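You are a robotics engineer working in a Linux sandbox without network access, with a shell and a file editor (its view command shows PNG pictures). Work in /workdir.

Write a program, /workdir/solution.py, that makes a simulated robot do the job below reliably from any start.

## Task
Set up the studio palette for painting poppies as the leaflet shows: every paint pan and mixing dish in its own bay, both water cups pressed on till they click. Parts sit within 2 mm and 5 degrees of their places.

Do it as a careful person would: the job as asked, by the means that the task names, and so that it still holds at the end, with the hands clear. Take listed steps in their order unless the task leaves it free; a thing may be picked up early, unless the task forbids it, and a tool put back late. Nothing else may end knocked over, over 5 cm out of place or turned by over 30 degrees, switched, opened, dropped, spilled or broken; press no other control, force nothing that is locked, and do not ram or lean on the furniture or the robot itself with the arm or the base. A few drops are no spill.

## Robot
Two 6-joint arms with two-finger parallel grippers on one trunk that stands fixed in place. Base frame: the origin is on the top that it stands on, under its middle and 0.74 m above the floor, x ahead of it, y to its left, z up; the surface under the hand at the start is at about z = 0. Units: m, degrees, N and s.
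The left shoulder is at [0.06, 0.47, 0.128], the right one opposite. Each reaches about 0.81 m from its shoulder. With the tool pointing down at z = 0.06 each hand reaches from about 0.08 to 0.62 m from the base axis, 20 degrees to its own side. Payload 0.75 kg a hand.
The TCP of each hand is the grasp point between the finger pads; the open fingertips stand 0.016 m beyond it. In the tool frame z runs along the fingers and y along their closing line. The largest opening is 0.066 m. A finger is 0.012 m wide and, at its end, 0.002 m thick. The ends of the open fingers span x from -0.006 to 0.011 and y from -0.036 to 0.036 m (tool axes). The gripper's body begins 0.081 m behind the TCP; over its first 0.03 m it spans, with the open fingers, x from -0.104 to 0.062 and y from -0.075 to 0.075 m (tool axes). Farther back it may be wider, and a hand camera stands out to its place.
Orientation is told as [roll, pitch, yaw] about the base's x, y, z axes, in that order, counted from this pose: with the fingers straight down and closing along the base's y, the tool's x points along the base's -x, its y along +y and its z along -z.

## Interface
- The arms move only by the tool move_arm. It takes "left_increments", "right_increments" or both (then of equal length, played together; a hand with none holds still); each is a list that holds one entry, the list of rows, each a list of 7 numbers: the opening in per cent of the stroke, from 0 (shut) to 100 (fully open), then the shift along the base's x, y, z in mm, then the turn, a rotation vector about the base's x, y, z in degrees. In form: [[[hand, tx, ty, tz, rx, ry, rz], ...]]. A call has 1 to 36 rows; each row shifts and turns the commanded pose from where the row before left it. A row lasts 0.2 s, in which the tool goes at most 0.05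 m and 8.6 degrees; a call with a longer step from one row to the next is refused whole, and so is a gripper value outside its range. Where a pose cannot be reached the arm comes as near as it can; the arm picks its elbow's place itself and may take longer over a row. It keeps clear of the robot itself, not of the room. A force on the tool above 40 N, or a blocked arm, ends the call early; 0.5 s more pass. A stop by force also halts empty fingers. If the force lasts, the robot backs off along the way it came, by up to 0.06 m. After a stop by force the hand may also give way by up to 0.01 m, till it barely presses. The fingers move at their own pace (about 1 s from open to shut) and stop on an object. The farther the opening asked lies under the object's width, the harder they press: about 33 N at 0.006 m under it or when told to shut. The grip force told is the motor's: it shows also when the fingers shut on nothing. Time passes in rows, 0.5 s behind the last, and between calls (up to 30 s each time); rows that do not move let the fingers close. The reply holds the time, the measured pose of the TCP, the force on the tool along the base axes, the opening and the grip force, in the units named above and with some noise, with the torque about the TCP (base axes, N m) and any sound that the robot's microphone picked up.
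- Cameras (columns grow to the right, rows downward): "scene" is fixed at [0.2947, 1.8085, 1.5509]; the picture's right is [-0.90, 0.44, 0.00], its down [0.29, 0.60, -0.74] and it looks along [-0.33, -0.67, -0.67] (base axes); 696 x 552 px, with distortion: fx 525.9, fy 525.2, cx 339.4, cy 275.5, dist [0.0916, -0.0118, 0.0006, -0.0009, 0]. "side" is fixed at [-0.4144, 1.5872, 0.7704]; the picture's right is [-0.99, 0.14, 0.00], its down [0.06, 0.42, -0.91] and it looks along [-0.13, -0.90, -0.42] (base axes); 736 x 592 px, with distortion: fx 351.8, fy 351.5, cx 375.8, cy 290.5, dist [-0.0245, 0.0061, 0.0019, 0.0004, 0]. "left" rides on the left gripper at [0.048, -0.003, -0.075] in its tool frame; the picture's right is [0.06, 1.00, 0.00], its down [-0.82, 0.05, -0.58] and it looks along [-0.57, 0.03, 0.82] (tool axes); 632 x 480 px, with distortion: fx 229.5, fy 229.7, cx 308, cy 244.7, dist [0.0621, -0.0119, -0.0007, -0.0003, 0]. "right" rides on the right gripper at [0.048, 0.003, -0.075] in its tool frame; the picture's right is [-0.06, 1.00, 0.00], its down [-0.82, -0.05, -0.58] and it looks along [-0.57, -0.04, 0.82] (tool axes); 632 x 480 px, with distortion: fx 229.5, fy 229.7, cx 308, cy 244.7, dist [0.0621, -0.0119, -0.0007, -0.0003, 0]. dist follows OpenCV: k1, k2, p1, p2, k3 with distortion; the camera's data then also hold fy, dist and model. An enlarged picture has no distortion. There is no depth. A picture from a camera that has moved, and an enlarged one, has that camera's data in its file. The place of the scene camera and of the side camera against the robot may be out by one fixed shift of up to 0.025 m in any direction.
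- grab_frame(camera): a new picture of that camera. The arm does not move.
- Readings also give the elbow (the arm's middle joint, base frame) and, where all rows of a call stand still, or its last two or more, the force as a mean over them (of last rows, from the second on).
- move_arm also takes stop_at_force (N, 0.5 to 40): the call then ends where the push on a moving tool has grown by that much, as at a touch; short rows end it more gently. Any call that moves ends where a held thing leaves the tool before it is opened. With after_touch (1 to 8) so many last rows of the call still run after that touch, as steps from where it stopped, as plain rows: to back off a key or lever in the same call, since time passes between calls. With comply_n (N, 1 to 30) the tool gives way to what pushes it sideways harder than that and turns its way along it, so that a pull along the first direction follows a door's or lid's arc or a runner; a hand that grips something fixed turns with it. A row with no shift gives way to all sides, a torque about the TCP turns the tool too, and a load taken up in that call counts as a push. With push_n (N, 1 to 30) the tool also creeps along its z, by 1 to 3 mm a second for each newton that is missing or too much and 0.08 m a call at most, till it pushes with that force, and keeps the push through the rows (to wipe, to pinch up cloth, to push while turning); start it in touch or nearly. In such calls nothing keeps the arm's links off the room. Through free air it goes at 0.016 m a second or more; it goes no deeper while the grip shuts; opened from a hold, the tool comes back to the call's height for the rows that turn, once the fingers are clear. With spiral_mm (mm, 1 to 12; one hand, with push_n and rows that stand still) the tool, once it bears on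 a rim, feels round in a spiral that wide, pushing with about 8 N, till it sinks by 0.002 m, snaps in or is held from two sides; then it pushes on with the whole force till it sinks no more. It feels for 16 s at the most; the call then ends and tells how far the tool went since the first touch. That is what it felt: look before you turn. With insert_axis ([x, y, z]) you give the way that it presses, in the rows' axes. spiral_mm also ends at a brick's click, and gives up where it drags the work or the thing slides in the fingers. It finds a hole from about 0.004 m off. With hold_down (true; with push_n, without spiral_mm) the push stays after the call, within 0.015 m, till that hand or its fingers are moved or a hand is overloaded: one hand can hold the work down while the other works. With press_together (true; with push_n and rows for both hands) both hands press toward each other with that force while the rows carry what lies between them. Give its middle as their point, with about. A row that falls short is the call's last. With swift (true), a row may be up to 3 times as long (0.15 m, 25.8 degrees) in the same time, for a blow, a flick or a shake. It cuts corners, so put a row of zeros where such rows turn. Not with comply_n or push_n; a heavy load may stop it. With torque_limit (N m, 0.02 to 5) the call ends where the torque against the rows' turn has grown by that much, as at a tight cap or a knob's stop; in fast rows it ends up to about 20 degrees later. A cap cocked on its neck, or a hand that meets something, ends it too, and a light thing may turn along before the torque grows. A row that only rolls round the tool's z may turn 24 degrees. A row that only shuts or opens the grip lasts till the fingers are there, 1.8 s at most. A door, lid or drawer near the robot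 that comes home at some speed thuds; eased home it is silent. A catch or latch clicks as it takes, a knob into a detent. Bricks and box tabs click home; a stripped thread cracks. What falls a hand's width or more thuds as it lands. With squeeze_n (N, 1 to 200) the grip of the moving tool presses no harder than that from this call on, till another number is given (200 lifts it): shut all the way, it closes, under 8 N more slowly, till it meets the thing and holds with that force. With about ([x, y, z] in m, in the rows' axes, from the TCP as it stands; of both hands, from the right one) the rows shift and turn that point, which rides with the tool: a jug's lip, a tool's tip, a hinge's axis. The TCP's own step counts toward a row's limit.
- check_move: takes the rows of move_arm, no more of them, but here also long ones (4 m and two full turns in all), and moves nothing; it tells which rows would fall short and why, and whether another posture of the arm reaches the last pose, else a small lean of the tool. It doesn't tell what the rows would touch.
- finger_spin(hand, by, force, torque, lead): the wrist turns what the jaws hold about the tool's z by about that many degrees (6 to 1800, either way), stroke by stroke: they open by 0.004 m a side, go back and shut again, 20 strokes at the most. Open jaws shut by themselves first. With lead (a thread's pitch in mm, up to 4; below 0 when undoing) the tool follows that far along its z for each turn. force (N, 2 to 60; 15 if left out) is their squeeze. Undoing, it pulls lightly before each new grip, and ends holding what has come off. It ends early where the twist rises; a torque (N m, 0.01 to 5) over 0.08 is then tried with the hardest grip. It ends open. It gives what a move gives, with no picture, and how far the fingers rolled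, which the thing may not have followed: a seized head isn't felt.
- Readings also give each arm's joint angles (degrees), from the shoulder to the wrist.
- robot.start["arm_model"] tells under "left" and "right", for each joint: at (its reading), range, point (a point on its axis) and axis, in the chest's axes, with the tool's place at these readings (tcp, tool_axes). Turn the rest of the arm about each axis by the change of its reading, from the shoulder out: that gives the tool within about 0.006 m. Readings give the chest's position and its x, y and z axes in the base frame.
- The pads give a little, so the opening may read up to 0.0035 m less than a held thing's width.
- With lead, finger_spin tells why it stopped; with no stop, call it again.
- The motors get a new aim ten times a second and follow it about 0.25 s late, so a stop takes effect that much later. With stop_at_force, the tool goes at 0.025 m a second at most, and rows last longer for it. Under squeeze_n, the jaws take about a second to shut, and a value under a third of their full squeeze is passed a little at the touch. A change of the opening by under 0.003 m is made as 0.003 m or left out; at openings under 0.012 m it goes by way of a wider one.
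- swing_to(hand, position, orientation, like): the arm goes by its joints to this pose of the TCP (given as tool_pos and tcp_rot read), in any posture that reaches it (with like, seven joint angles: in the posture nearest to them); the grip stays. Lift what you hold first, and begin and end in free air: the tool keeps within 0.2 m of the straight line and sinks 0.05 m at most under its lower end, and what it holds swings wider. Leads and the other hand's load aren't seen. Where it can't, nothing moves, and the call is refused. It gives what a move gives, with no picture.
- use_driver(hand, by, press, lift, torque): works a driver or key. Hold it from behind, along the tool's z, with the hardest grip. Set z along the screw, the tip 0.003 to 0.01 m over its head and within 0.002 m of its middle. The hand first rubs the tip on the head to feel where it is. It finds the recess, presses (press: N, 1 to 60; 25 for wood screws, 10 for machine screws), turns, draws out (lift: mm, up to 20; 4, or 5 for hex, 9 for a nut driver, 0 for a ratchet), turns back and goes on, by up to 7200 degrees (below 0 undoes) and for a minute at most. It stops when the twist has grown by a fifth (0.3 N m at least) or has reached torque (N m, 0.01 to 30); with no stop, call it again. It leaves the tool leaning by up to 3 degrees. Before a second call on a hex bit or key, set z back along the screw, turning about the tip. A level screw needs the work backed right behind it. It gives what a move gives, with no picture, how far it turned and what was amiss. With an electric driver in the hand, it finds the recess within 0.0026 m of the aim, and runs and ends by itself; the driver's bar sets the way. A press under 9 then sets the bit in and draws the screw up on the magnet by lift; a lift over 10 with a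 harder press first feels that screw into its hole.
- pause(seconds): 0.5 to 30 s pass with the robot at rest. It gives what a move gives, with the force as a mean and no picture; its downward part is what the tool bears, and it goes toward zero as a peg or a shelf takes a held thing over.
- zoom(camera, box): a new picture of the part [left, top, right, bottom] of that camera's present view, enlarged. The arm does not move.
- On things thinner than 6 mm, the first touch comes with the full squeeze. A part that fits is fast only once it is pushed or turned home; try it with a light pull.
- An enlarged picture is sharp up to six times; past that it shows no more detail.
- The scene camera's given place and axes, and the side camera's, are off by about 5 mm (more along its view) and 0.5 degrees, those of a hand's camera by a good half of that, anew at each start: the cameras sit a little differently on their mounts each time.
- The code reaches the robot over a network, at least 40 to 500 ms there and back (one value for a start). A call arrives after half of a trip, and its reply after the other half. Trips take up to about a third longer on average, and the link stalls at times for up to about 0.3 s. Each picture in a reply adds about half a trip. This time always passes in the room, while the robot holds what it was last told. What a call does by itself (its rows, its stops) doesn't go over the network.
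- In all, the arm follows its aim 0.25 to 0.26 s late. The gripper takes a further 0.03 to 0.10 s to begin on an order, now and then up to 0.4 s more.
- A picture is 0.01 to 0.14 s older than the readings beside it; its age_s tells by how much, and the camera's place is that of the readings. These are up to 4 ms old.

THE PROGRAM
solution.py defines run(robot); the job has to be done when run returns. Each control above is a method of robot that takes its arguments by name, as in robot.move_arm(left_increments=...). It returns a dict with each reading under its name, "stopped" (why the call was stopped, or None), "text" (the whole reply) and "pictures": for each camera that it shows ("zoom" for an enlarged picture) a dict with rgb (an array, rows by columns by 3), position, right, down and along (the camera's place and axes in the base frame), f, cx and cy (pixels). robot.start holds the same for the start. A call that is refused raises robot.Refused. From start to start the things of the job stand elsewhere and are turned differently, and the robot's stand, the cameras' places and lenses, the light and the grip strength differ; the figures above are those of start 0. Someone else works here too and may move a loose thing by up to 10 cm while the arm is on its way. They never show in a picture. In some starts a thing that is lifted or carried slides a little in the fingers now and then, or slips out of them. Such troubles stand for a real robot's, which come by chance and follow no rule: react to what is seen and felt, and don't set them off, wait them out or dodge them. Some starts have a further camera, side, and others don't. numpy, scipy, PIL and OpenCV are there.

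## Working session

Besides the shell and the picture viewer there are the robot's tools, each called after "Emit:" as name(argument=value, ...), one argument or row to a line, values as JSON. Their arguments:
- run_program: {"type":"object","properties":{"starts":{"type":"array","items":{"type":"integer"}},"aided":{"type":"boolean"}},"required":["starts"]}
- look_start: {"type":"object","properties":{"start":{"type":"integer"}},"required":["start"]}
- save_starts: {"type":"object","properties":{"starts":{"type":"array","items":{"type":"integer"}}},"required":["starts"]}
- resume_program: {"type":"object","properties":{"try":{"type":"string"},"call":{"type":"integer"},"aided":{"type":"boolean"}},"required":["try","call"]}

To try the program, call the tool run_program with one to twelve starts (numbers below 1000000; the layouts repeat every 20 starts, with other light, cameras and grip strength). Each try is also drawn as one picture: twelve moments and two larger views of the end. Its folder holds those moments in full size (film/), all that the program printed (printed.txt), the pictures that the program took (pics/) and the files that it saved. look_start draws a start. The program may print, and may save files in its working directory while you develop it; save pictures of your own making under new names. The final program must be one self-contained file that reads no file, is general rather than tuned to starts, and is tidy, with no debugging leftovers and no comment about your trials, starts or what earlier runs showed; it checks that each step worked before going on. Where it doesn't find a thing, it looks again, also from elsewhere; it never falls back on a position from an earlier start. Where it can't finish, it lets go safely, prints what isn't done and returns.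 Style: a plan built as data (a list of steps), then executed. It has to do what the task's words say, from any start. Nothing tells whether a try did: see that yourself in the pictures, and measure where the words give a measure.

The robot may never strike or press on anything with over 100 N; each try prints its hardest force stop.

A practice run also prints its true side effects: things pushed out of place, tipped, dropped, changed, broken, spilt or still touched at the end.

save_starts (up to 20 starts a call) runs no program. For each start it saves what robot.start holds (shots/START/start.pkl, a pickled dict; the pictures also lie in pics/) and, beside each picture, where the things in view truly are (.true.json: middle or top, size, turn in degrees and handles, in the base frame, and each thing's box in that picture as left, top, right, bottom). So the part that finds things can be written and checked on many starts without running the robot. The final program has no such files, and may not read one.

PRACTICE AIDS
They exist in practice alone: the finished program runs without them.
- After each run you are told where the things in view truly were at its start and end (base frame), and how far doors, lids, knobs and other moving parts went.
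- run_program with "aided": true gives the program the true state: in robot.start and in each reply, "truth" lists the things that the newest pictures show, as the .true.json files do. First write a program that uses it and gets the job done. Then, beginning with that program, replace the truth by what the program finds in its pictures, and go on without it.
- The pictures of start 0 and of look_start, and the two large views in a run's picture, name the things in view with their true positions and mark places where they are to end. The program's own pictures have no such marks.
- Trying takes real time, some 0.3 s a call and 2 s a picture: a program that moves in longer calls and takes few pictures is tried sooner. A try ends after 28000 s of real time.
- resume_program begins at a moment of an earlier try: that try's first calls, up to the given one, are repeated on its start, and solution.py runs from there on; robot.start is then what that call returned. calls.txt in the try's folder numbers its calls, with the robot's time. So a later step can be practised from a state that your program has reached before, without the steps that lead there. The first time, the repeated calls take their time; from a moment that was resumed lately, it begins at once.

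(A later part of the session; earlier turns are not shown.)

```bash
cd /workdir; mkdir -p v; python3 - <<'E'
from PIL import Image
import json
for c in ['scene','left','right']:
  for b in range(2):
    W,H=(500,400)
    M=Image.new('RGB',(W*4,H*3))
    for i in range(10):
        s=b*10+i
        im=Image.open(f'shots/{s}/pics/000_{c}.png').convert('RGB').resize((W,H))
        M.paste(im,((i%4)*W,(i//4)*H))
    M.save(f'v/m_{c}_{b}.png')
for s in range(20):
    import pickle
    d=pickle.load(open(f'shots/{s}/start.pkl','rb'))
    print(s,d['left_tool_pos'],d['left_tcp_rot'],d['right_tool_pos'],d['right_tcp_rot'],d['chest position'],d['arm_model']['left']['point'][1],d['arm_model']['right']['point'][1])
    for c,p in d['pictures'].items():
        print('    ',c,p['rgb'].shape,p['position'],p['along'],p['f'],p['cx'],p['cy'],p.get('dist'))
E
```

```text
0 [0.3323, 0.1169, 0.2112] [0.7, 0.6, -0.3] [0.3174, -0.1548, 0.2407] [-0.6, 0.5, 0.2] [-0.0001, 0.0002, 0.1278] [0.06, 0.47, 0.0] [0.06, -0.47, 0.0]
     scene (552, 696, 3) [0.2947 1.8085 1.5509] [-0.3257 -0.6687 -0.6684] 525.9 339.4 275.5 [ 0.0916 -0.0118  0.0006 -0.0009  0.    ]
     right (480, 632, 3) [ 0.2711 -0.1526  0.3157] [ 0.5675 -0.0428 -0.8222] 229.5 308.0 244.7 [ 0.0621 -0.0119 -0.0007 -0.0003  0.    ]
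     left (480, 632, 3) [0.2853 0.1138 0.2878] [ 0.5658  0.0399 -0.8236] 229.5 308.0 244.7 [ 0.0621 -0.0119 -0.0007 -0.0003  0.    ]
     side (592, 736, 3) [-0.4144  1.5872  0.7704] [-0.1307 -0.8971 -0.422 ] 351.8 375.8 290.5 [-0.0245  0.0061  0.0019  0.0004  0.    ]
1 [0.3507, 0.0362, 0.2092] [0.9, 0.6, -0.3] [0.3508, -0.2252, 0.2111] [-0.5, 0.7, 0.3] [-0.0, 0.0002, 0.1282] [0.06, 0.47, 0.0] [0.06, -0.47, 0.0]
     scene (552, 696, 3) [0.4077 1.3288 0.6415] [-0.4331 -0.7864 -0.4405] 360.8 339.4 275.5 [ 0.0916 -0.0118  0.0006 -0.0009  0.    ]
     right (480, 632, 3) [ 0.3039 -0.223   0.2866] [ 0.5641 -0.0377 -0.8249] 229.5 308.0 244.7 [ 0.0621 -0.0119 -0.0007 -0.0003  0.    ]
     left (480, 632, 3) [0.3038 0.0326 0.2854] [ 0.5655  0.0462 -0.8234] 229.5 308.0 244.7 [ 0.0621 -0.0119 -0.0007 -0.0003  0.    ]
     side (592, 736, 3) [-0.874   2.0062  0.7388] [ 0.0701 -0.949  -0.3075] 427.1 375.8 290.5 [-0.0245  0.0061  0.0019  0.0004  0.    ]
2 [0.396, 0.4696, 0.2447] [0.2, 0.8, -0.2] [0.3611, -0.4135, 0.2493] [0.0, 0.7, 0.1] [-0.0, -0.0002, 0.128] [0.06, 0.47, 0.0] [0.06, -0.47, 0.0]
     scene (552, 696, 3) [-0.5982  1.0024  1.5377] [-0.0101 -0.5667 -0.8239] 356.9 339.4 275.5 [ 0.0916 -0.0118  0.0006 -0.0009  0.    ]
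     right (480, 632, 3) [ 0.3145 -0.4098  0.3247] [ 0.5645 -0.032  -0.8248] 229.5 308.0 244.7 [ 0.0621 -0.0119 -0.0007 -0.0003  0.    ]
     left (480, 632, 3) [0.3499 0.4664 0.3215] [ 0.5627  0.0351 -0.8259] 229.5 308.0 244.7 [ 0.0621 -0.0119 -0.0007 -0.0003  0.    ]
     side (592, 736, 3) [-1.246   1.4373  0.7653] [ 0.2664 -0.8677 -0.4198] 340.1 375.8 290.5 [-0.0245  0.0061  0.0019  0.0004  0.    ]
3 [0.334, 0.1119, 0.2109] [0.7, 0.6, -0.3] [0.317, -0.154, 0.2367] [-0.6, 0.5, 0.3] [0.0, 0.0001, 0.128] [0.06, 0.47, 0.0] [0.06, -0.47, 0.0]
     scene (552, 696, 3) [-1.3558  0.7531  1.555 ] [ 0.2825 -0.3197 -0.9044] 337.2 339.4 275.5 [ 0.0916 -0.0118  0.0006 -0.0009  0.    ]
     right (480, 632, 3) [ 0.2701 -0.1517  0.3121] [ 0.5655 -0.0398 -0.8239] 229.5 308.0 244.7 [ 0.0621 -0.0119 -0.0007 -0.0003  0.    ]
     left (480, 632, 3) [0.2868 0.1086 0.2877] [ 0.5652  0.0413 -0.8239] 229.5 308.0 244.7 [ 0.0621 -0.0119 -0.0007 -0.0003  0.    ]
     side (592, 736, 3) [-1.4431  2.146   1.0997] [ 0.2664 -0.8607 -0.4338] 580.0 375.8 290.5 [-0.0245  0.0061  0.0019  0.0004  0.    ]
4 [0.3345, 0.1101, 0.2114] [0.7, 0.5, -0.4] [0.3531, -0.2212, 0.2122] [-0.5, 0.6, 0.2] [0.0, 0.0, 0.1279] [0.06, 0.47, 0.0] [0.06, -0.47, 0.0]
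     scene (552, 696, 3) [0.5956 1.6707 0.6931] [-0.4992 -0.7863 -0.364 ] 455.5 339.4 275.5 [ 0.0916 -0.0118  0.0006 -0.0009  0.    ]
     right (480, 632, 3) [ 0.3063 -0.2187  0.2875] [ 0.5643 -0.0391 -0.8246] 229.5 308.0 244.7 [ 0.0621 -0.0119 -0.0007 -0.0003  0.    ]
     left (480, 632, 3) [0.2873 0.1071 0.2878] [ 0.5665  0.042  -0.8231] 229.5 308.0 244.7 [ 0.0621 -0.0119 -0.0007 -0.0003  0.    ]
     side (592, 736, 3) [-0.4682  1.2186  1.457 ] [-0.0807 -0.6272 -0.7747] 386.3 375.8 290.5 [-0.0245  0.0061  0.0019  0.0004  0.    ]
5 [0.3498, 0.0438, 0.2094] [0.7, 0.6, -0.3] [0.3826, -0.2919, 0.2587] [-0.5, 0.7, 0.1] [0.0, 0.0, 0.1279] [0.06, 0.47, 0.0] [0.06, -0.47, 0.0]
     scene (552, 696, 3) [0.4108 1.7007 0.6722] [-0.4421 -0.8311 -0.3373] 425.0 339.4 275.5 [ 0.0916 -0.0118  0.0006 -0.0009  0.    ]
     right (480, 632, 3) [ 0.3367 -0.2886  0.3343] [ 0.5635 -0.0396 -0.8252] 229.5 308.0 244.7 [ 0.0621 -0.0119 -0.0007 -0.0003  0.    ]
     left (480, 632, 3) [0.3026 0.04   0.286 ] [ 0.5644  0.0419 -0.8244] 229.5 308.0 244.7 [ 0.0621 -0.0119 -0.0007 -0.0003  0.    ]
     side (592, 736, 3) [-1.1914  2.3343  0.7695] [ 0.1689 -0.9467 -0.2744] 545.0 375.8 290.5 [-0.0245  0.0061  0.0019  0.0004  0.    ]
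6 [0.3287, 0.1265, 0.2116] [0.7, 0.6, -0.3] [0.3051, -0.1772, 0.2567] [-0.7, 0.5, 0.2] [0.0001, 0.0001, 0.1281] [0.06, 0.47, 0.0] [0.06, -0.47, 0.0]
     scene (552, 696, 3) [0.5971 0.2672 1.4173] [-0.4537 -0.1918 -0.8703] 356.5 339.4 275.5 [ 0.0916 -0.0118  0.0006 -0.0009  0.    ]
     right (480, 632, 3) [ 0.2577 -0.1751  0.3319] [ 0.568  -0.0429 -0.822 ] 229.5 308.0 244.7 [ 0.0621 -0.0119 -0.0007 -0.0003  0.    ]
     left (480, 632, 3) [0.2815 0.1239 0.2883] [ 0.5668  0.0403 -0.8228] 229.5 308.0 244.7 [ 0.0621 -0.0119 -0.0007 -0.0003  0.    ]
     side (592, 736, 3) [-0.7479  2.3869  0.9737] [ 0.0287 -0.9395 -0.3413] 518.9 375.8 290.5 [-0.0245  0.0061  0.0019  0.0004  0.    ]
7 [0.3576, 0.2145, 0.2117] [0.6, 0.7, -0.3] [0.3332, -0.1142, 0.2113] [-0.7, 0.6, 0.2] [0.0001, -0.0, 0.128] [0.06, 0.47, 0.0] [0.06, -0.47, 0.0]
     scene (552, 696, 3) [0.463  1.3167 0.6993] [-0.4329 -0.7627 -0.4806] 362.2 339.4 275.5 [ 0.0916 -0.0118  0.0006 -0.0009  0.    ]
     right (480, 632, 3) [ 0.2853 -0.1106  0.2866] [ 0.5656 -0.0426 -0.8235] 229.5 308.0 244.7 [ 0.0621 -0.0119 -0.0007 -0.0003  0.    ]
     left (480, 632, 3) [0.3114 0.2113 0.2886] [ 0.5638  0.0401 -0.8249] 229.5 308.0 244.7 [ 0.0621 -0.0119 -0.0007 -0.0003  0.    ]
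     side (592, 736, 3) [-1.7229  2.1172  0.9804] [ 0.3829 -0.8378 -0.3892] 596.2 375.8 290.5 [-0.0245  0.0061  0.0019  0.0004  0.    ]
8 [0.3426, 0.0821, 0.2097] [0.8, 0.6, -0.3] [0.2943, -0.1965, 0.3073] [-0.7, 0.5, 0.2] [0.0001, -0.0002, 0.128] [0.06, 0.47, 0.0] [0.06, -0.47, 0.0]
     scene (552, 696, 3) [0.418  1.2008 0.7181] [-0.4704 -0.7171 -0.5143] 338.6 339.4 275.5 [ 0.0916 -0.0118  0.0006 -0.0009  0.    ]
     right (480, 632, 3) [ 0.2475 -0.1919  0.3827] [ 0.5661 -0.0425 -0.8233] 229.5 308.0 244.7 [ 0.0621 -0.0119 -0.0007 -0.0003  0.    ]
     left (480, 632, 3) [0.2961 0.0781 0.2863] [ 0.5649  0.0433 -0.824 ] 229.5 308.0 244.7 [ 0.0621 -0.0119 -0.0007 -0.0003  0.    ]
     side (592, 736, 3) [-0.7618  1.9734  0.8335] [ 0.0078 -0.9373 -0.3483] 423.7 375.8 290.5 [-0.0245  0.0061  0.0019  0.0004  0.    ]
9 [0.3452, 0.0719, 0.2093] [0.9, 0.6, -0.2] [0.3374, -0.2457, 0.2732] [-0.4, 0.6, 0.2] [0.0003, 0.0001, 0.1279] [0.06, 0.47, 0.0] [0.06, -0.47, 0.0]
     scene (552, 696, 3) [0.2134 1.3813 0.6048] [-0.398  -0.8233 -0.4047] 345.6 339.4 275.5 [ 0.0916 -0.0118  0.0006 -0.0009  0.    ]
     right (480, 632, 3) [ 0.2918 -0.2425  0.3487] [ 0.5653 -0.039  -0.8239] 229.5 308.0 244.7 [ 0.0621 -0.0119 -0.0007 -0.0003  0.    ]
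     left (480, 632, 3) [0.2977 0.0678 0.2865] [ 0.5654  0.045  -0.8237] 229.5 308.0 244.7 [ 0.0621 -0.0119 -0.0007 -0.0003  0.    ]
     side (592, 736, 3) [-0.3859  1.6425  0.6072] [-0.1647 -0.9329 -0.3204] 339.3 375.8 290.5 [-0.0245  0.0061  0.0019  0.0004  0.    ]
10 [0.3269, 0.1306, 0.21] [0.8, 0.6, -0.4] [0.3175, -0.1535, 0.2329] [-0.6, 0.5, 0.3] [0.0, -0.0, 0.1279] [0.06, 0.47, 0.0] [0.06, -0.47, 0.0]
     scene (552, 696, 3) [ 0.4786 -0.4645  1.4757] [-0.3426  0.349  -0.8723] 365.7 339.4 275.5 [ 0.0916 -0.0118  0.0006 -0.0009  0.    ]
     right (480, 632, 3) [ 0.2701 -0.1509  0.3082] [ 0.5658 -0.04   -0.8236] 229.5 308.0 244.7 [ 0.0621 -0.0119 -0.0007 -0.0003  0.    ]
     left (480, 632, 3) [0.2799 0.1277 0.2868] [ 0.5642  0.0425 -0.8246] 229.5 308.0 244.7 [ 0.0621 -0.0119 -0.0007 -0.0003  0.    ]
     side (592, 736, 3) [-0.6402  1.9743  0.99  ] [-0.0114 -0.911  -0.4123] 434.3 375.8 290.5 [-0.0245  0.0061  0.0019  0.0004  0.    ]
11 [0.3382, 0.099, 0.2108] [0.8, 0.6, -0.3] [0.331, -0.1228, 0.2486] [-0.8, 0.6, 0.2] [0.0, 0.0001, 0.1281] [0.06, 0.47, 0.0] [0.06, -0.47, 0.0]
     scene (552, 696, 3) [-0.2435  1.0732  1.5469] [-0.1547 -0.4715 -0.8682] 366.9 339.4 275.5 [ 0.0916 -0.0118  0.0006 -0.0009  0.    ]
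     right (480, 632, 3) [ 0.2853 -0.1187  0.324 ] [ 0.5664 -0.0429 -0.823 ] 229.5 308.0 244.7 [ 0.0621 -0.0119 -0.0007 -0.0003  0.    ]
     left (480, 632, 3) [0.2907 0.0947 0.2879] [ 0.5666  0.044  -0.8228] 229.5 308.0 244.7 [ 0.0621 -0.0119 -0.0007 -0.0003  0.    ]
     side (592, 736, 3) [0.5948 1.1394 0.8186] [-0.5131 -0.6631 -0.5449] 411.0 375.8 290.5 [-0.0245  0.0061  0.0019  0.0004  0.    ]
12 [0.3329, 0.1141, 0.2113] [0.8, 0.5, -0.4] [0.3292, -0.1253, 0.2112] [-0.7, 0.5, 0.2] [-0.0001, -0.0, 0.1282] [0.06, 0.47, 0.0] [0.06, -0.47, 0.0]
     scene (552, 696, 3) [0.5552 1.1874 0.4276] [-0.5579 -0.781  -0.2807] 346.4 339.4 275.5 [ 0.0916 -0.0118  0.0006 -0.0009  0.    ]
     right (480, 632, 3) [ 0.2833 -0.1223  0.2866] [ 0.566  -0.0446 -0.8233] 229.5 308.0 244.7 [ 0.0621 -0.0119 -0.0007 -0.0003  0.    ]
     left (480, 632, 3) [0.2856 0.1106 0.2877] [ 0.5667  0.0395 -0.823 ] 229.5 308.0 244.7 [ 0.0621 -0.0119 -0.0007 -0.0003  0.    ]
     side (592, 736, 3) [-1.5269  2.2438  0.761 ] [ 0.2986 -0.9116 -0.2825] 574.5 375.8 290.5 [-0.0245  0.0061  0.0019  0.0004  0.    ]
13 [0.3434, 0.0782, 0.2389] [0.8, 0.5, -0.4] [0.355, -0.2181, 0.2107] [-0.5, 0.8, 0.2] [0.0001, 0.0001, 0.1281] [0.06, 0.47, 0.0] [0.06, -0.47, 0.0]
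     scene (552, 696, 3) [0.55   0.3656 1.3904] [-0.4602 -0.2502 -0.8518] 396.2 339.4 275.5 [ 0.0916 -0.0118  0.0006 -0.0009  0.    ]
     right (480, 632, 3) [ 0.3071 -0.2137  0.2862] [ 0.5627 -0.04   -0.8257] 229.5 308.0 244.7 [ 0.0621 -0.0119 -0.0007 -0.0003  0.    ]
     left (480, 632, 3) [0.2972 0.0743 0.3158] [ 0.5666  0.0408 -0.823 ] 229.5 308.0 244.7 [ 0.0621 -0.0119 -0.0007 -0.0003  0.    ]
     side (592, 736, 3) [-0.7385  2.3486  1.0087] [ 0.0081 -0.9316 -0.3634] 534.5 375.8 290.5 [-0.0245  0.0061  0.0019  0.0004  0.    ]
14 [0.2841, 0.0471, 0.2639] [0.8, 0.5, -0.3] [0.294, -0.1962, 0.2868] [-0.7, 0.5, 0.2] [0.0, -0.0, 0.128] [0.06, 0.47, 0.0] [0.06, -0.47, 0.0]
     scene (552, 696, 3) [-1.7524  1.1727  1.5069] [ 0.43   -0.4937 -0.7558] 492.9 339.4 275.5 [ 0.0916 -0.0118  0.0006 -0.0009  0.    ]
     right (480, 632, 3) [ 0.2459 -0.1931  0.3621] [ 0.5679 -0.0415 -0.822 ] 229.5 308.0 244.7 [ 0.0621 -0.0119 -0.0007 -0.0003  0.    ]
     left (480, 632, 3) [0.2377 0.0437 0.3404] [ 0.5676  0.0433 -0.8222] 229.5 308.0 244.7 [ 0.0621 -0.0119 -0.0007 -0.0003  0.    ]
     side (592, 736, 3) [-1.719   2.2018  0.6031] [ 0.3732 -0.9004 -0.2237] 595.6 375.8 290.5 [-0.0245  0.0061  0.0019  0.0004  0.    ]
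15 [0.3234, 0.1396, 0.2103] [0.7, 0.6, -0.3] [0.3598, -0.2105, 0.2106] [-0.6, 0.6, 0.3] [0.0, 0.0, 0.1281] [0.06, 0.47, 0.0] [0.06, -0.47, 0.0]
     scene (552, 696, 3) [0.6004 1.4918 0.8766] [-0.4976 -0.7078 -0.5014] 449.5 339.4 275.5 [ 0.0916 -0.0118  0.0006 -0.0009  0.    ]
     right (480, 632, 3) [ 0.3137 -0.206   0.286 ] [ 0.5669 -0.041  -0.8229] 229.5 308.0 244.7 [ 0.0621 -0.0119 -0.0007 -0.0003  0.    ]
     left (480, 632, 3) [0.2765 0.1354 0.2874] [ 0.5669  0.0411 -0.8228] 229.5 308.0 244.7 [ 0.0621 -0.0119 -0.0007 -0.0003  0.    ]
     side (592, 736, 3) [-0.8531  2.3154  1.0157] [ 0.0525 -0.9264 -0.3728] 529.1 375.8 290.5 [-0.0245  0.0061  0.0019  0.0004  0.    ]
16 [0.3257, 0.1344, 0.2104] [0.7, 0.6, -0.3] [0.3776, -0.1765, 0.2105] [-0.7, 0.6, 0.2] [0.0001, 0.0001, 0.1278] [0.06, 0.47, 0.0] [0.06, -0.47, 0.0]
     scene (552, 696, 3) [-1.2894  1.1418  1.3324] [ 0.2718 -0.5592 -0.7832] 370.3 339.4 275.5 [ 0.0916 -0.0118  0.0006 -0.0009  0.    ]
     right (480, 632, 3) [ 0.3312 -0.1739  0.2859] [ 0.5655 -0.0415 -0.8238] 229.5 308.0 244.7 [ 0.0621 -0.0119 -0.0007 -0.0003  0.    ]
     left (480, 632, 3) [0.2783 0.1308 0.2871] [ 0.5661  0.0413 -0.8233] 229.5 308.0 244.7 [ 0.0621 -0.0119 -0.0007 -0.0003  0.    ]
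     side (592, 736, 3) [0.3777 1.3221 0.7456] [-0.4136 -0.7467 -0.5208] 405.3 375.8 290.5 [-0.0245  0.0061  0.0019  0.0004  0.    ]
17 [0.3427, 0.0811, 0.2109] [0.7, 0.6, -0.3] [0.354, -0.2209, 0.2385] [-0.6, 0.6, 0.3] [-0.0, -0.0001, 0.1279] [0.06, 0.47, 0.0] [0.06, -0.47, 0.0]
     scene (552, 696, 3) [-1.4043  1.4807  1.3689] [ 0.3084 -0.6759 -0.6693] 449.8 339.4 275.5 [ 0.0916 -0.0118  0.0006 -0.0009  0.    ]
     right (480, 632, 3) [ 0.3068 -0.2164  0.3138] [ 0.565  -0.0392 -0.8242] 229.5 308.0 244.7 [ 0.0621 -0.0119 -0.0007 -0.0003  0.    ]
     left (480, 632, 3) [0.2963 0.077  0.2877] [ 0.5651  0.0415 -0.824 ] 229.5 308.0 244.7 [ 0.0621 -0.0119 -0.0007 -0.0003  0.    ]
     side (592, 736, 3) [-1.0762  2.2383  1.0389] [ 0.1458 -0.9099 -0.3884] 527.4 375.8 290.5 [-0.0245  0.0061  0.0019  0.0004  0.    ]
18 [0.288, 0.0113, 0.2092] [1.0, 0.5, -0.3] [0.4226, -0.2918, 0.2106] [-0.3, 0.7, 0.2] [-0.0, -0.0, 0.128] [0.06, 0.47, 0.0] [0.06, -0.47, 0.0]
     scene (552, 696, 3) [-1.4501  1.108   1.1825] [ 0.3189 -0.5889 -0.7426] 394.1 339.4 275.5 [ 0.0916 -0.0118  0.0006 -0.0009  0.    ]
     right (480, 632, 3) [ 0.3752 -0.2897  0.2862] [ 0.5644 -0.0344 -0.8248] 229.5 308.0 244.7 [ 0.0621 -0.0119 -0.0007 -0.0003  0.    ]
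     left (480, 632, 3) [0.2412 0.0078 0.2857] [ 0.5681  0.0468 -0.8216] 229.5 308.0 244.7 [ 0.0621 -0.0119 -0.0007 -0.0003  0.    ]
     side (592, 736, 3) [0.2142 1.3891 0.6259] [-0.3489 -0.8429 -0.4097] 374.8 375.8 290.5 [-0.0245  0.0061  0.0019  0.0004  0.    ]
19 [0.3647, 0.2026, 0.2117] [0.6, 0.6, -0.2] [0.3791, -0.1716, 0.2112] [-0.5, 0.7, 0.3] [0.0, -0.0001, 0.1279] [0.06, 0.47, 0.0] [0.06, -0.47, 0.0]
     scene (552, 696, 3) [-2.347   1.5373  1.0988] [ 0.6387 -0.5989 -0.4831] 733.8 339.4 275.5 [ 0.0916 -0.0118  0.0006 -0.0009  0.    ]
     right (480, 632, 3) [ 0.3331 -0.1693  0.2867] [ 0.5631 -0.0372 -0.8255] 229.5 308.0 244.7 [ 0.0621 -0.0119 -0.0007 -0.0003  0.    ]
     left (480, 632, 3) [0.3176 0.1991 0.2884] [ 0.5641  0.0421 -0.8246] 229.5 308.0 244.7 [ 0.0621 -0.0119 -0.0007 -0.0003  0.    ]
     side (592, 736, 3) [-3.1001  2.2251  1.5103] [ 0.6773 -0.5973 -0.4295] 780.6 375.8 290.5 [-0.0245  0.0061  0.0019  0.0004  0.    ]
```

View /workdir/v/m_scene_0.png

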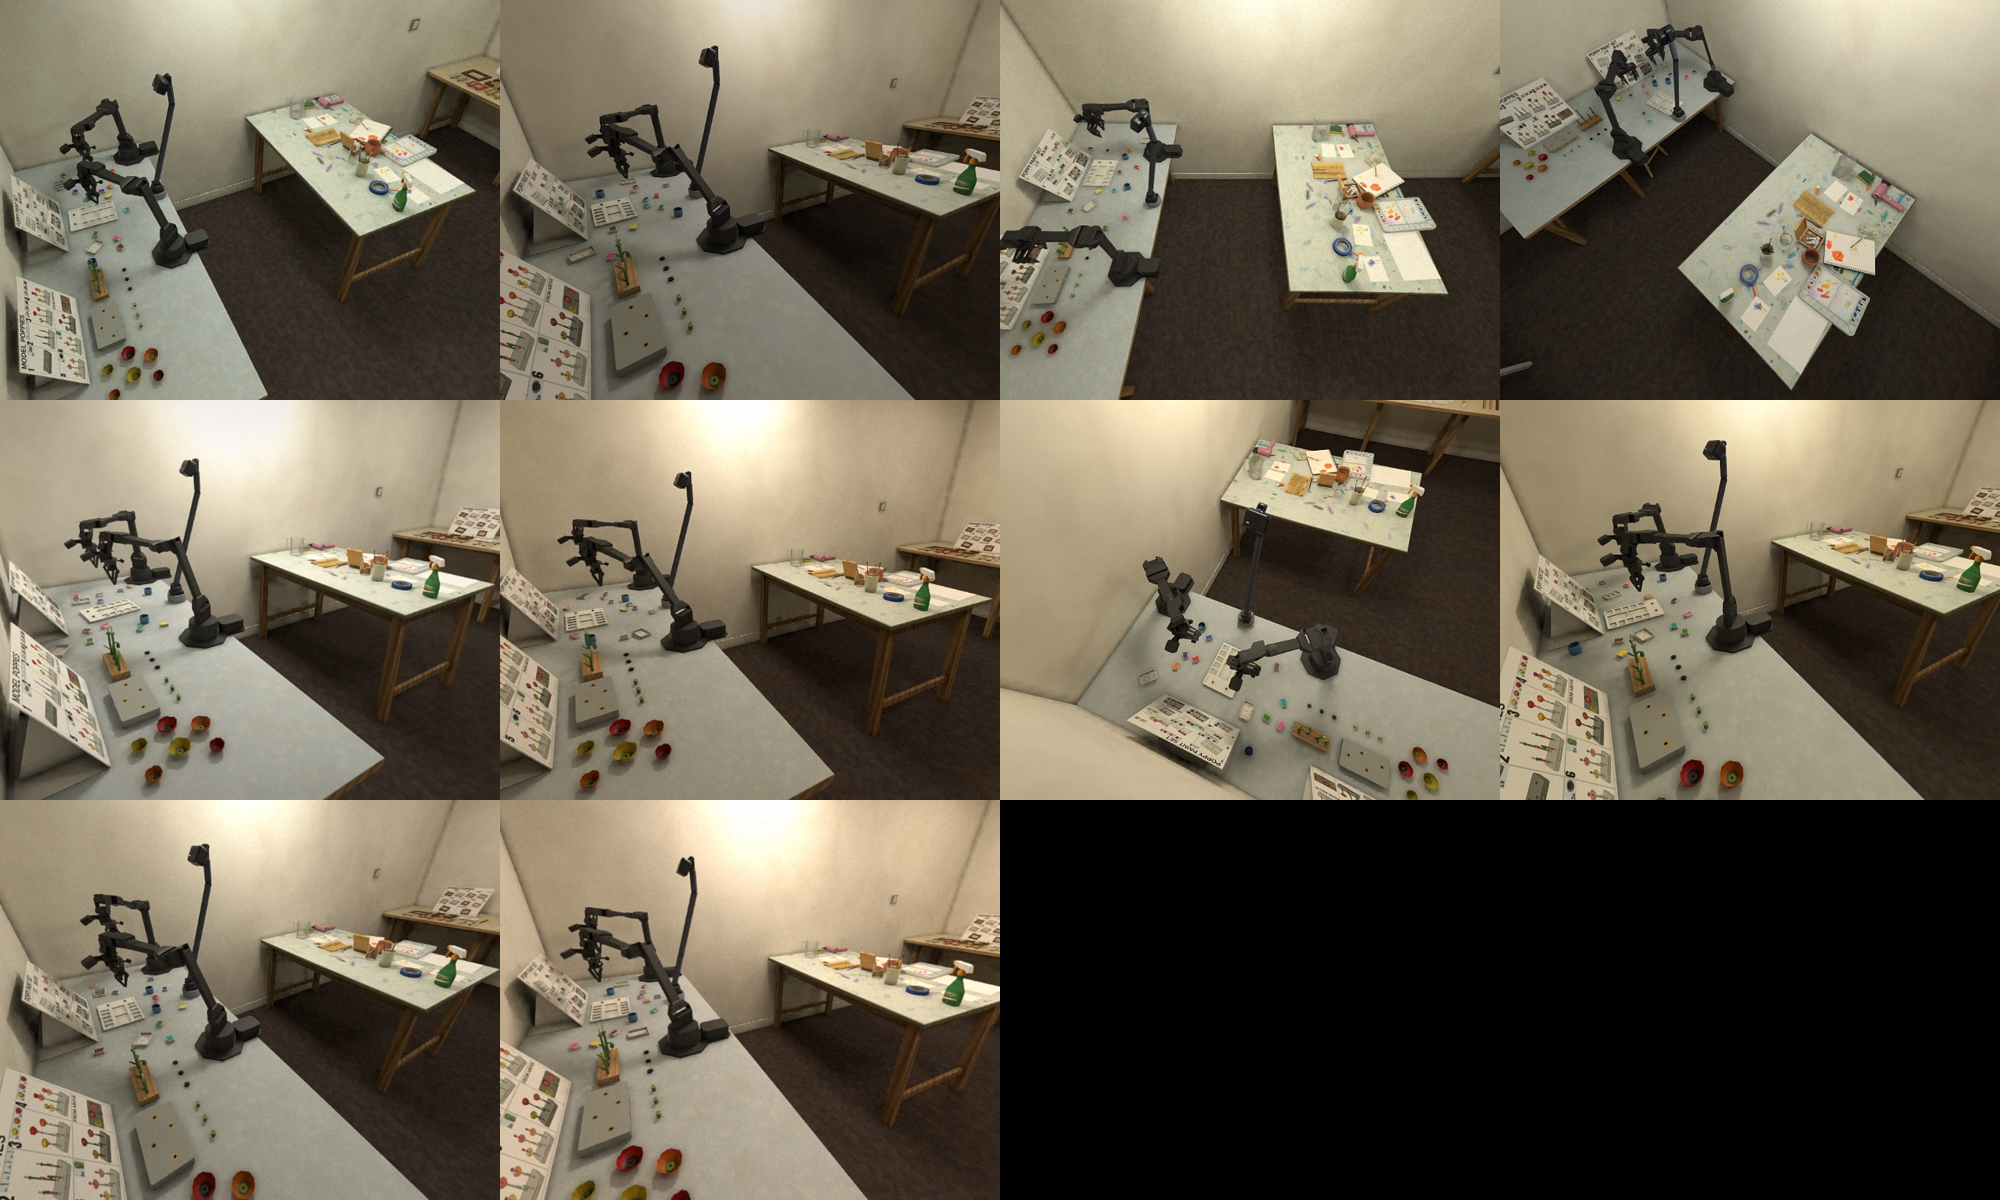

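View /workdir/v/m_left_0.png

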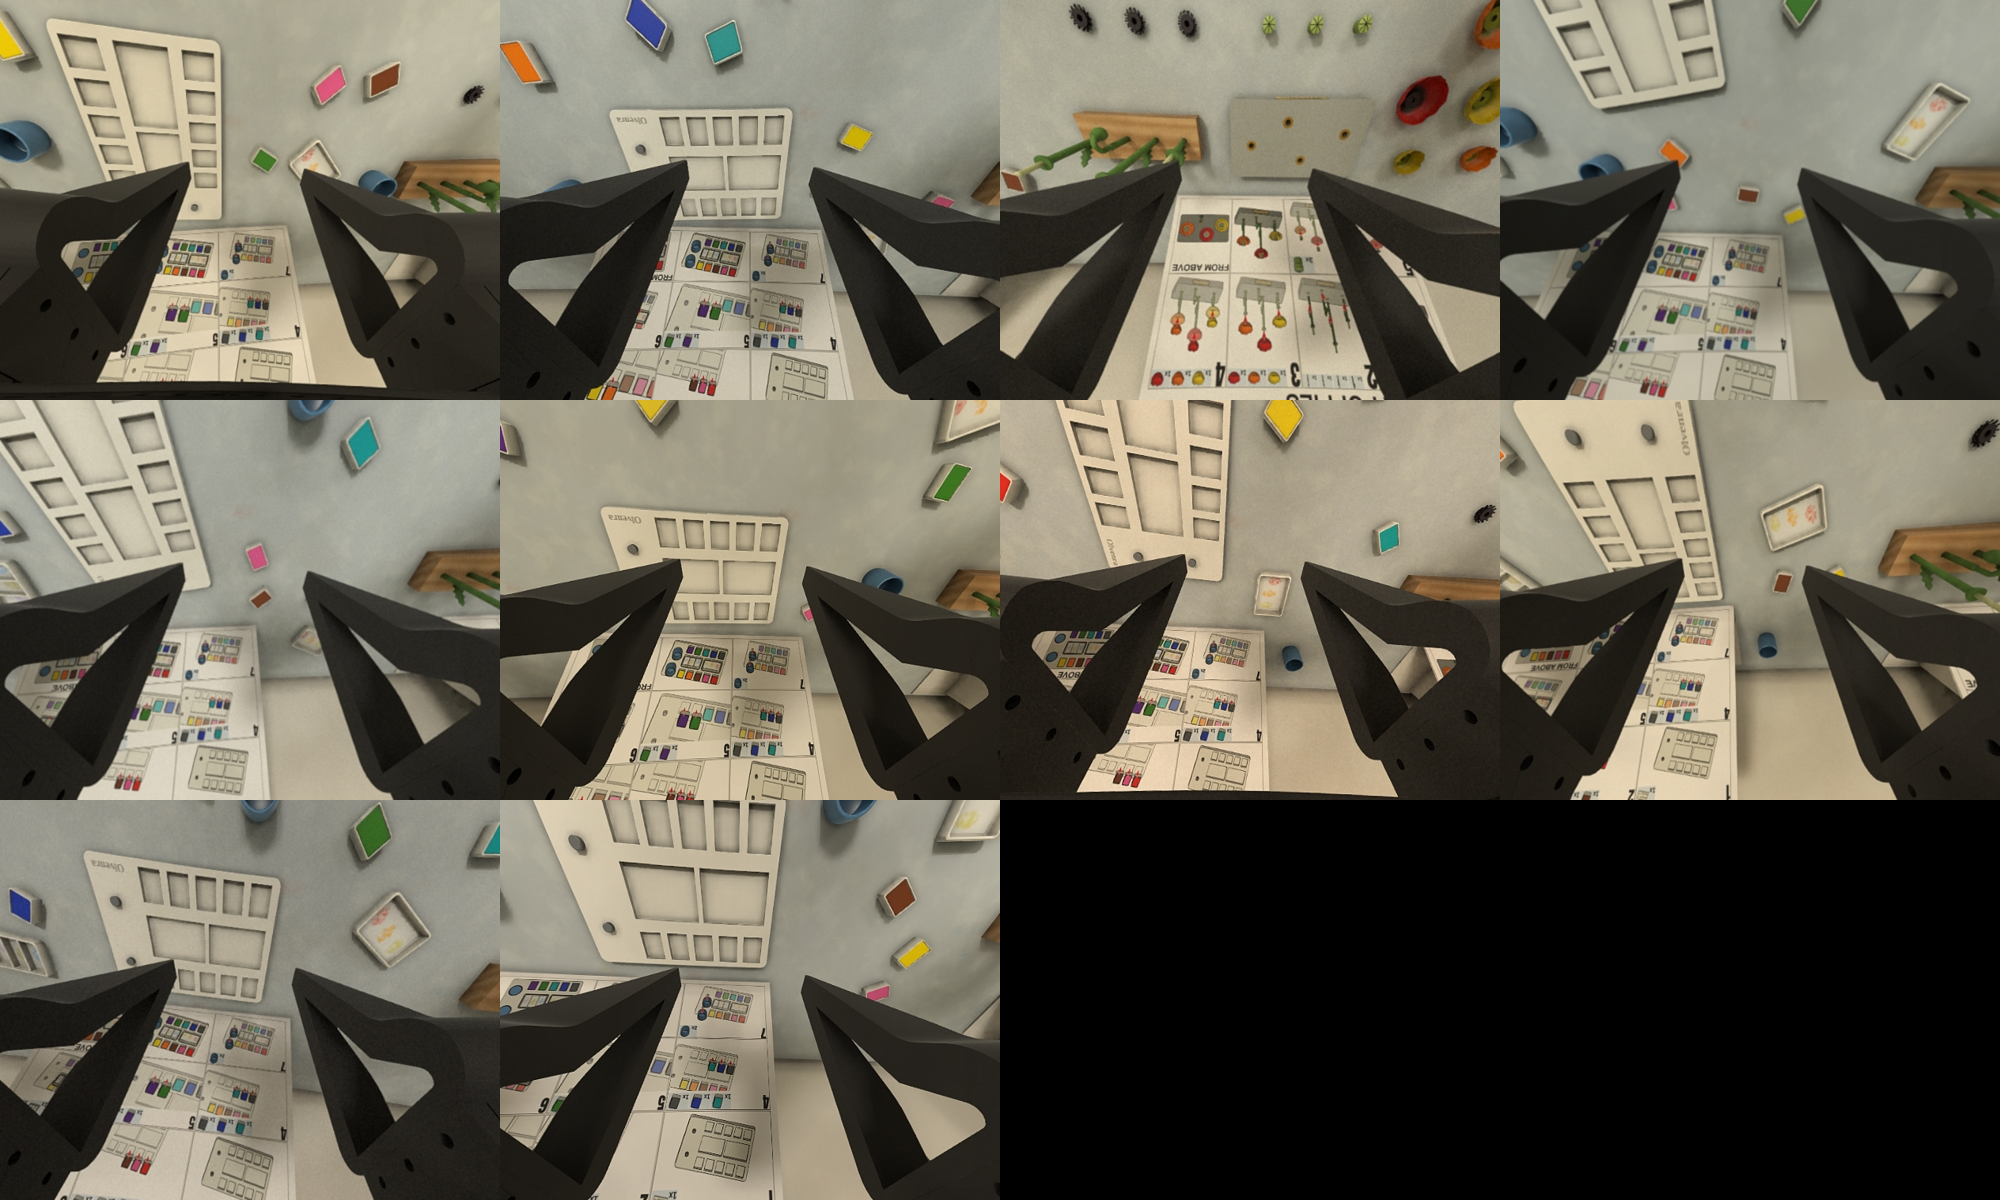

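View /workdir/v/m_right_0.png

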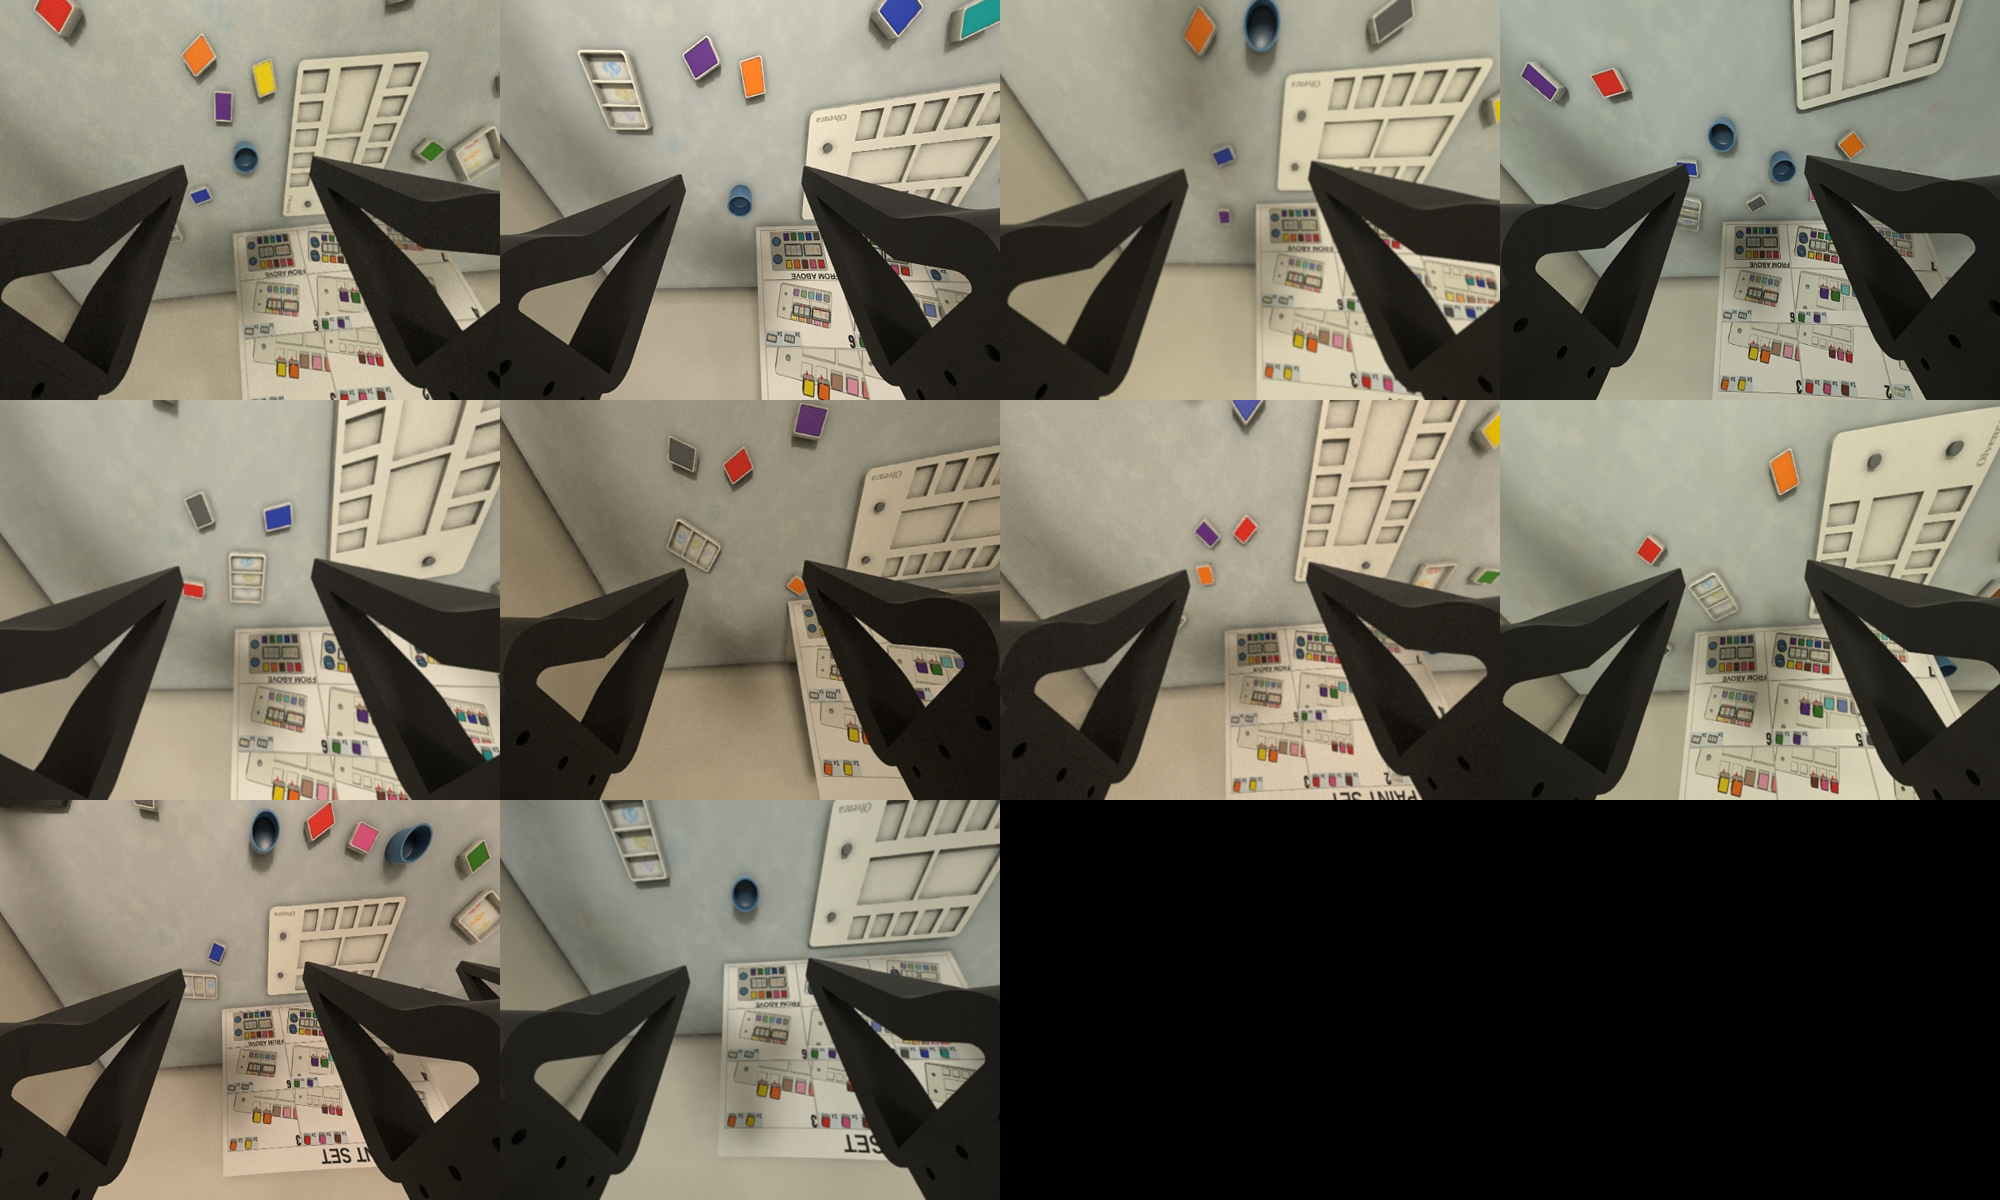

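```bash
cd /workdir; cat > solution.py <<'E'
import numpy as np, time, pickle
from PIL import Image
def show(r,tag):
    print('==',tag); print(r['text']); print({k:v for k,v in r.items() if k not in('text','pictures')}.keys(), list(r.get('pictures',{}).keys()))
def run(robot):
    print([a for a in dir(robot) if not a.startswith('_')])
    print(robot.start.keys())
    print(robot.start.get('truth'))
    # left hand: go to the middle, look at the leaflet
    r=robot.move_arm(right_increments=[[[100,0,-20,0,0,0,0]]*8])
    show(r,'m1')
    r=robot.move_arm(left_increments=[[[100,0,-9,0,0,-3,0]]*10])
    show(r,'m2')
    r=robot.grab_frame(camera='left'); show(r,'g')
    for box in ([158,120,474,360],[200,60,416,224]):
        r=robot.zoom(camera='left',box=box); show(r,'z')
        print({k:(v if k!='rgb' else v.shape) for k,v in r['pictures']['zoom'].items()})
    r=robot.move_arm(left_increments=[[[100,0,0,0,0,-3,0]]*10])
    r=robot.grab_frame(camera='left')
    r=robot.zoom(camera='left',box=[100,0,516,280])
    r=robot.zoom(camera='left',box=[100,0,316,160])
    r=robot.zoom(camera='left',box=[300,0,516,160])
    r=robot.check_move(left_increments=[[[100,0,0,-100,0,60,0]]]); show(r,'check')
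    r=robot.pause(seconds=0.5); show(r,'pause')
E
```

```text
(no output)
```

Emit:
run_program(
  starts=[0],
  aided=true,
)

```text
start 0: the program ran to its end; ended at 9 s after 12 calls; force stops 0; side effects: none; picture: runs/003_start0/film.png
truly, at the start (base frame, m): studio palette middle [0.383, 0.02, 0.01], turned -2.0 degrees; scarlet paint pan middle [0.199, -0.344, 0.008], turned -144.0 degrees; rose paint pan middle [0.302, 0.255, 0.008], turned 39.0 degrees; sienna paint pan middle [0.296, 0.326, 0.008], turned 23.0 degrees; orange paint pan middle [0.244, -0.195, 0.008], turned -149.0 degrees; lemon paint pan middle [0.272, -0.11, 0.008], turned -76.0 degrees; grey paint pan middle [0.483, -0.426, 0.008], turned -149.0 degrees; ultramarine paint pan middle [0.438, -0.232, 0.008], turned 16.0 degrees; turquoise paint pan middle [0.2, 0.058, 0.008], turned -175.0 degrees; sap green paint pan middle [0.397, 0.176, 0.008], turned 149.0 degrees; violet paint pan middle [0.3, -0.171, 0.008], turned 82.0 degrees; plain mixing dish middle [0.414, 0.266, 0.008], turned 44.0 degrees; divided mixing dish middle [0.514, -0.333, 0.008], turned -85.0 degrees; clip-on water cup middle [0.442, 0.38, 0.019], turned 118.0 degrees; clip-on water cup middle [0.371, -0.144, 0.019], turned 65.0 degrees; palette leaflet middle [0.635, 0.029, 0.133], turned -89.0 degrees
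truly, at the end (base frame, m): studio palette middle [0.383, 0.02, 0.01], turned -2.0 degrees; scarlet paint pan middle [0.199, -0.344, 0.008], turned -144.0 degrees; rose paint pan middle [0.302, 0.255, 0.008], turned 39.0 degrees; sienna paint pan middle [0.296, 0.326, 0.008], turned 23.0 degrees; orange paint pan middle [0.244, -0.195, 0.008], turned -149.0 degrees; lemon paint pan middle [0.272, -0.11, 0.008], turned -76.0 degrees; grey paint pan middle [0.483, -0.426, 0.008], turned -149.0 degrees; ultramarine paint pan middle [0.438, -0.232, 0.008], turned 16.0 degrees; turquoise paint pan middle [0.2, 0.058, 0.008], turned -175.0 degrees; sap green paint pan middle [0.397, 0.176, 0.008], turned 149.0 degrees; violet paint pan middle [0.3, -0.171, 0.008], turned 82.0 degrees; plain mixing dish middle [0.414, 0.266, 0.008], turned 44.0 degrees; divided mixing dish middle [0.514, -0.333, 0.008], turned -85.0 degrees; clip-on water cup middle [0.442, 0.38, 0.019], turned 118.0 degrees; clip-on water cup middle [0.371, -0.144, 0.019], turned 65.0 degrees; palette leaflet middle [0.635, 0.029, 0.133], turned -89.0 degrees
ft_tcp_rot', 'left_force', 'left_wrist_torque', 'left_gripper_width', 'left_grasp_force', 'left_joint angles', 'left_elbow', 'right_tool_pos', 'right_tcp_rot', 'right_force', 'right_wrist_torque', 'right_gripper_width', 'right_grasp_force', 'right_joint angles', 'right_elbow', "left joints allow a turn about the tool's z of", 'chest position', 'chest axes', 'truth']) []
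== g
taken
dict_keys(['stopped', 'taken', 'truth']) ['left']
== z
2.03 times; it has an f, cx and cy of its own
dict_keys(['stopped', '2.03 times; it has an f, cx and cy of its own', 'truth']) ['zoom']
{'position': array([0.2526, 0.028 , 0.2535]), 'right': array([-0.043 ,  0.999 , -0.0106]), 'down': array([0.4349, 0.0282, 0.9   ]), 'along': array([ 0.8995,  0.034 , -0.4357]), 'f': 465.6, 'cx': 300.7, 'cy': 248.2, 'age_s': 0.028, 'rgb': (479, 632, 3)}
== z
2.97 times; it has an f, cx and cy of its own
dict_keys(['stopped', '2.97 times; it has an f, cx and cy of its own', 'truth']) ['zoom']
{'position': array([0.2527, 0.0279, 0.2535]), 'right': array([-0.0431,  0.999 , -0.0109]), 'down': array([0.4346, 0.0285, 0.9001]), 'along': array([ 0.8996,  0.034 , -0.4354]), 'f': 680.6, 'cx': 315.7, 'cy': 533.9, 'age_s': 0.027, 'rgb': (479, 632, 3)}
== check
every row is in reach
dict_keys(['stopped', 'every row is in reach', 'truth']) []
== pause
t: 9.1
left_tool_pos: [0.3331, 0.0263, 0.2021]
left_tcp_rot: [3.8, -59.0, -3.6]
left_force: [3.3, -16.3, 0.2]
left_mean force: [3.28, -16.78, -0.23]
left_wrist_torque: [0.13, 0.11, 0.31]
left_gripper_width: 0.066
left_grasp_force: 0.1
left_joint angles: [77.1, 22.1, 0.0, 83.1, -61.8, 72.0, 95.0]
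left_elbow: [0.0971, 0.3061, 0.3838]
right_tool_pos: [0.3185, -0.3117, 0.2423]
right_tcp_rot: [-0.5, 1.0, 0.2]
right_force: [6.3, 4.7, 3.0]
right_mean force: [6.67, 4.43, 2.61]
right_wrist_torque: [-0.11, 0.03, -0.04]
right_gripper_width: 0.066
right_grasp_force: 0.0
right_joint angles: [31.4, -9.8, 0.0, 98.3, 0.1, 92.8, 31.2]
right_elbow: [0.066, -0.466, 0.4338]
chest position: [-0.0001, 0.0002, 0.1278]
chest axes: [[1.0, 0.0, 0.0], [0.0, 1.0, 0.0], [0.0, 0.0, 1.0]]
dict_keys(['stopped', 't', 'left_tool_pos', 'left_tcp_rot', 'left_force', 'left_mean force', 'left_wrist_torque', 'left_gripper_width', 'left_grasp_force', 'left_joint angles', 'left_elbow', 'right_tool_pos', 'right_tcp_rot', 'right_force', 'right_mean force', 'right_wrist_torque', 'right_gripper_width', 'right_grasp_force', 'right_joint angles', 'right_elbow', 'chest position', 'chest axes', 'truth']) []
```

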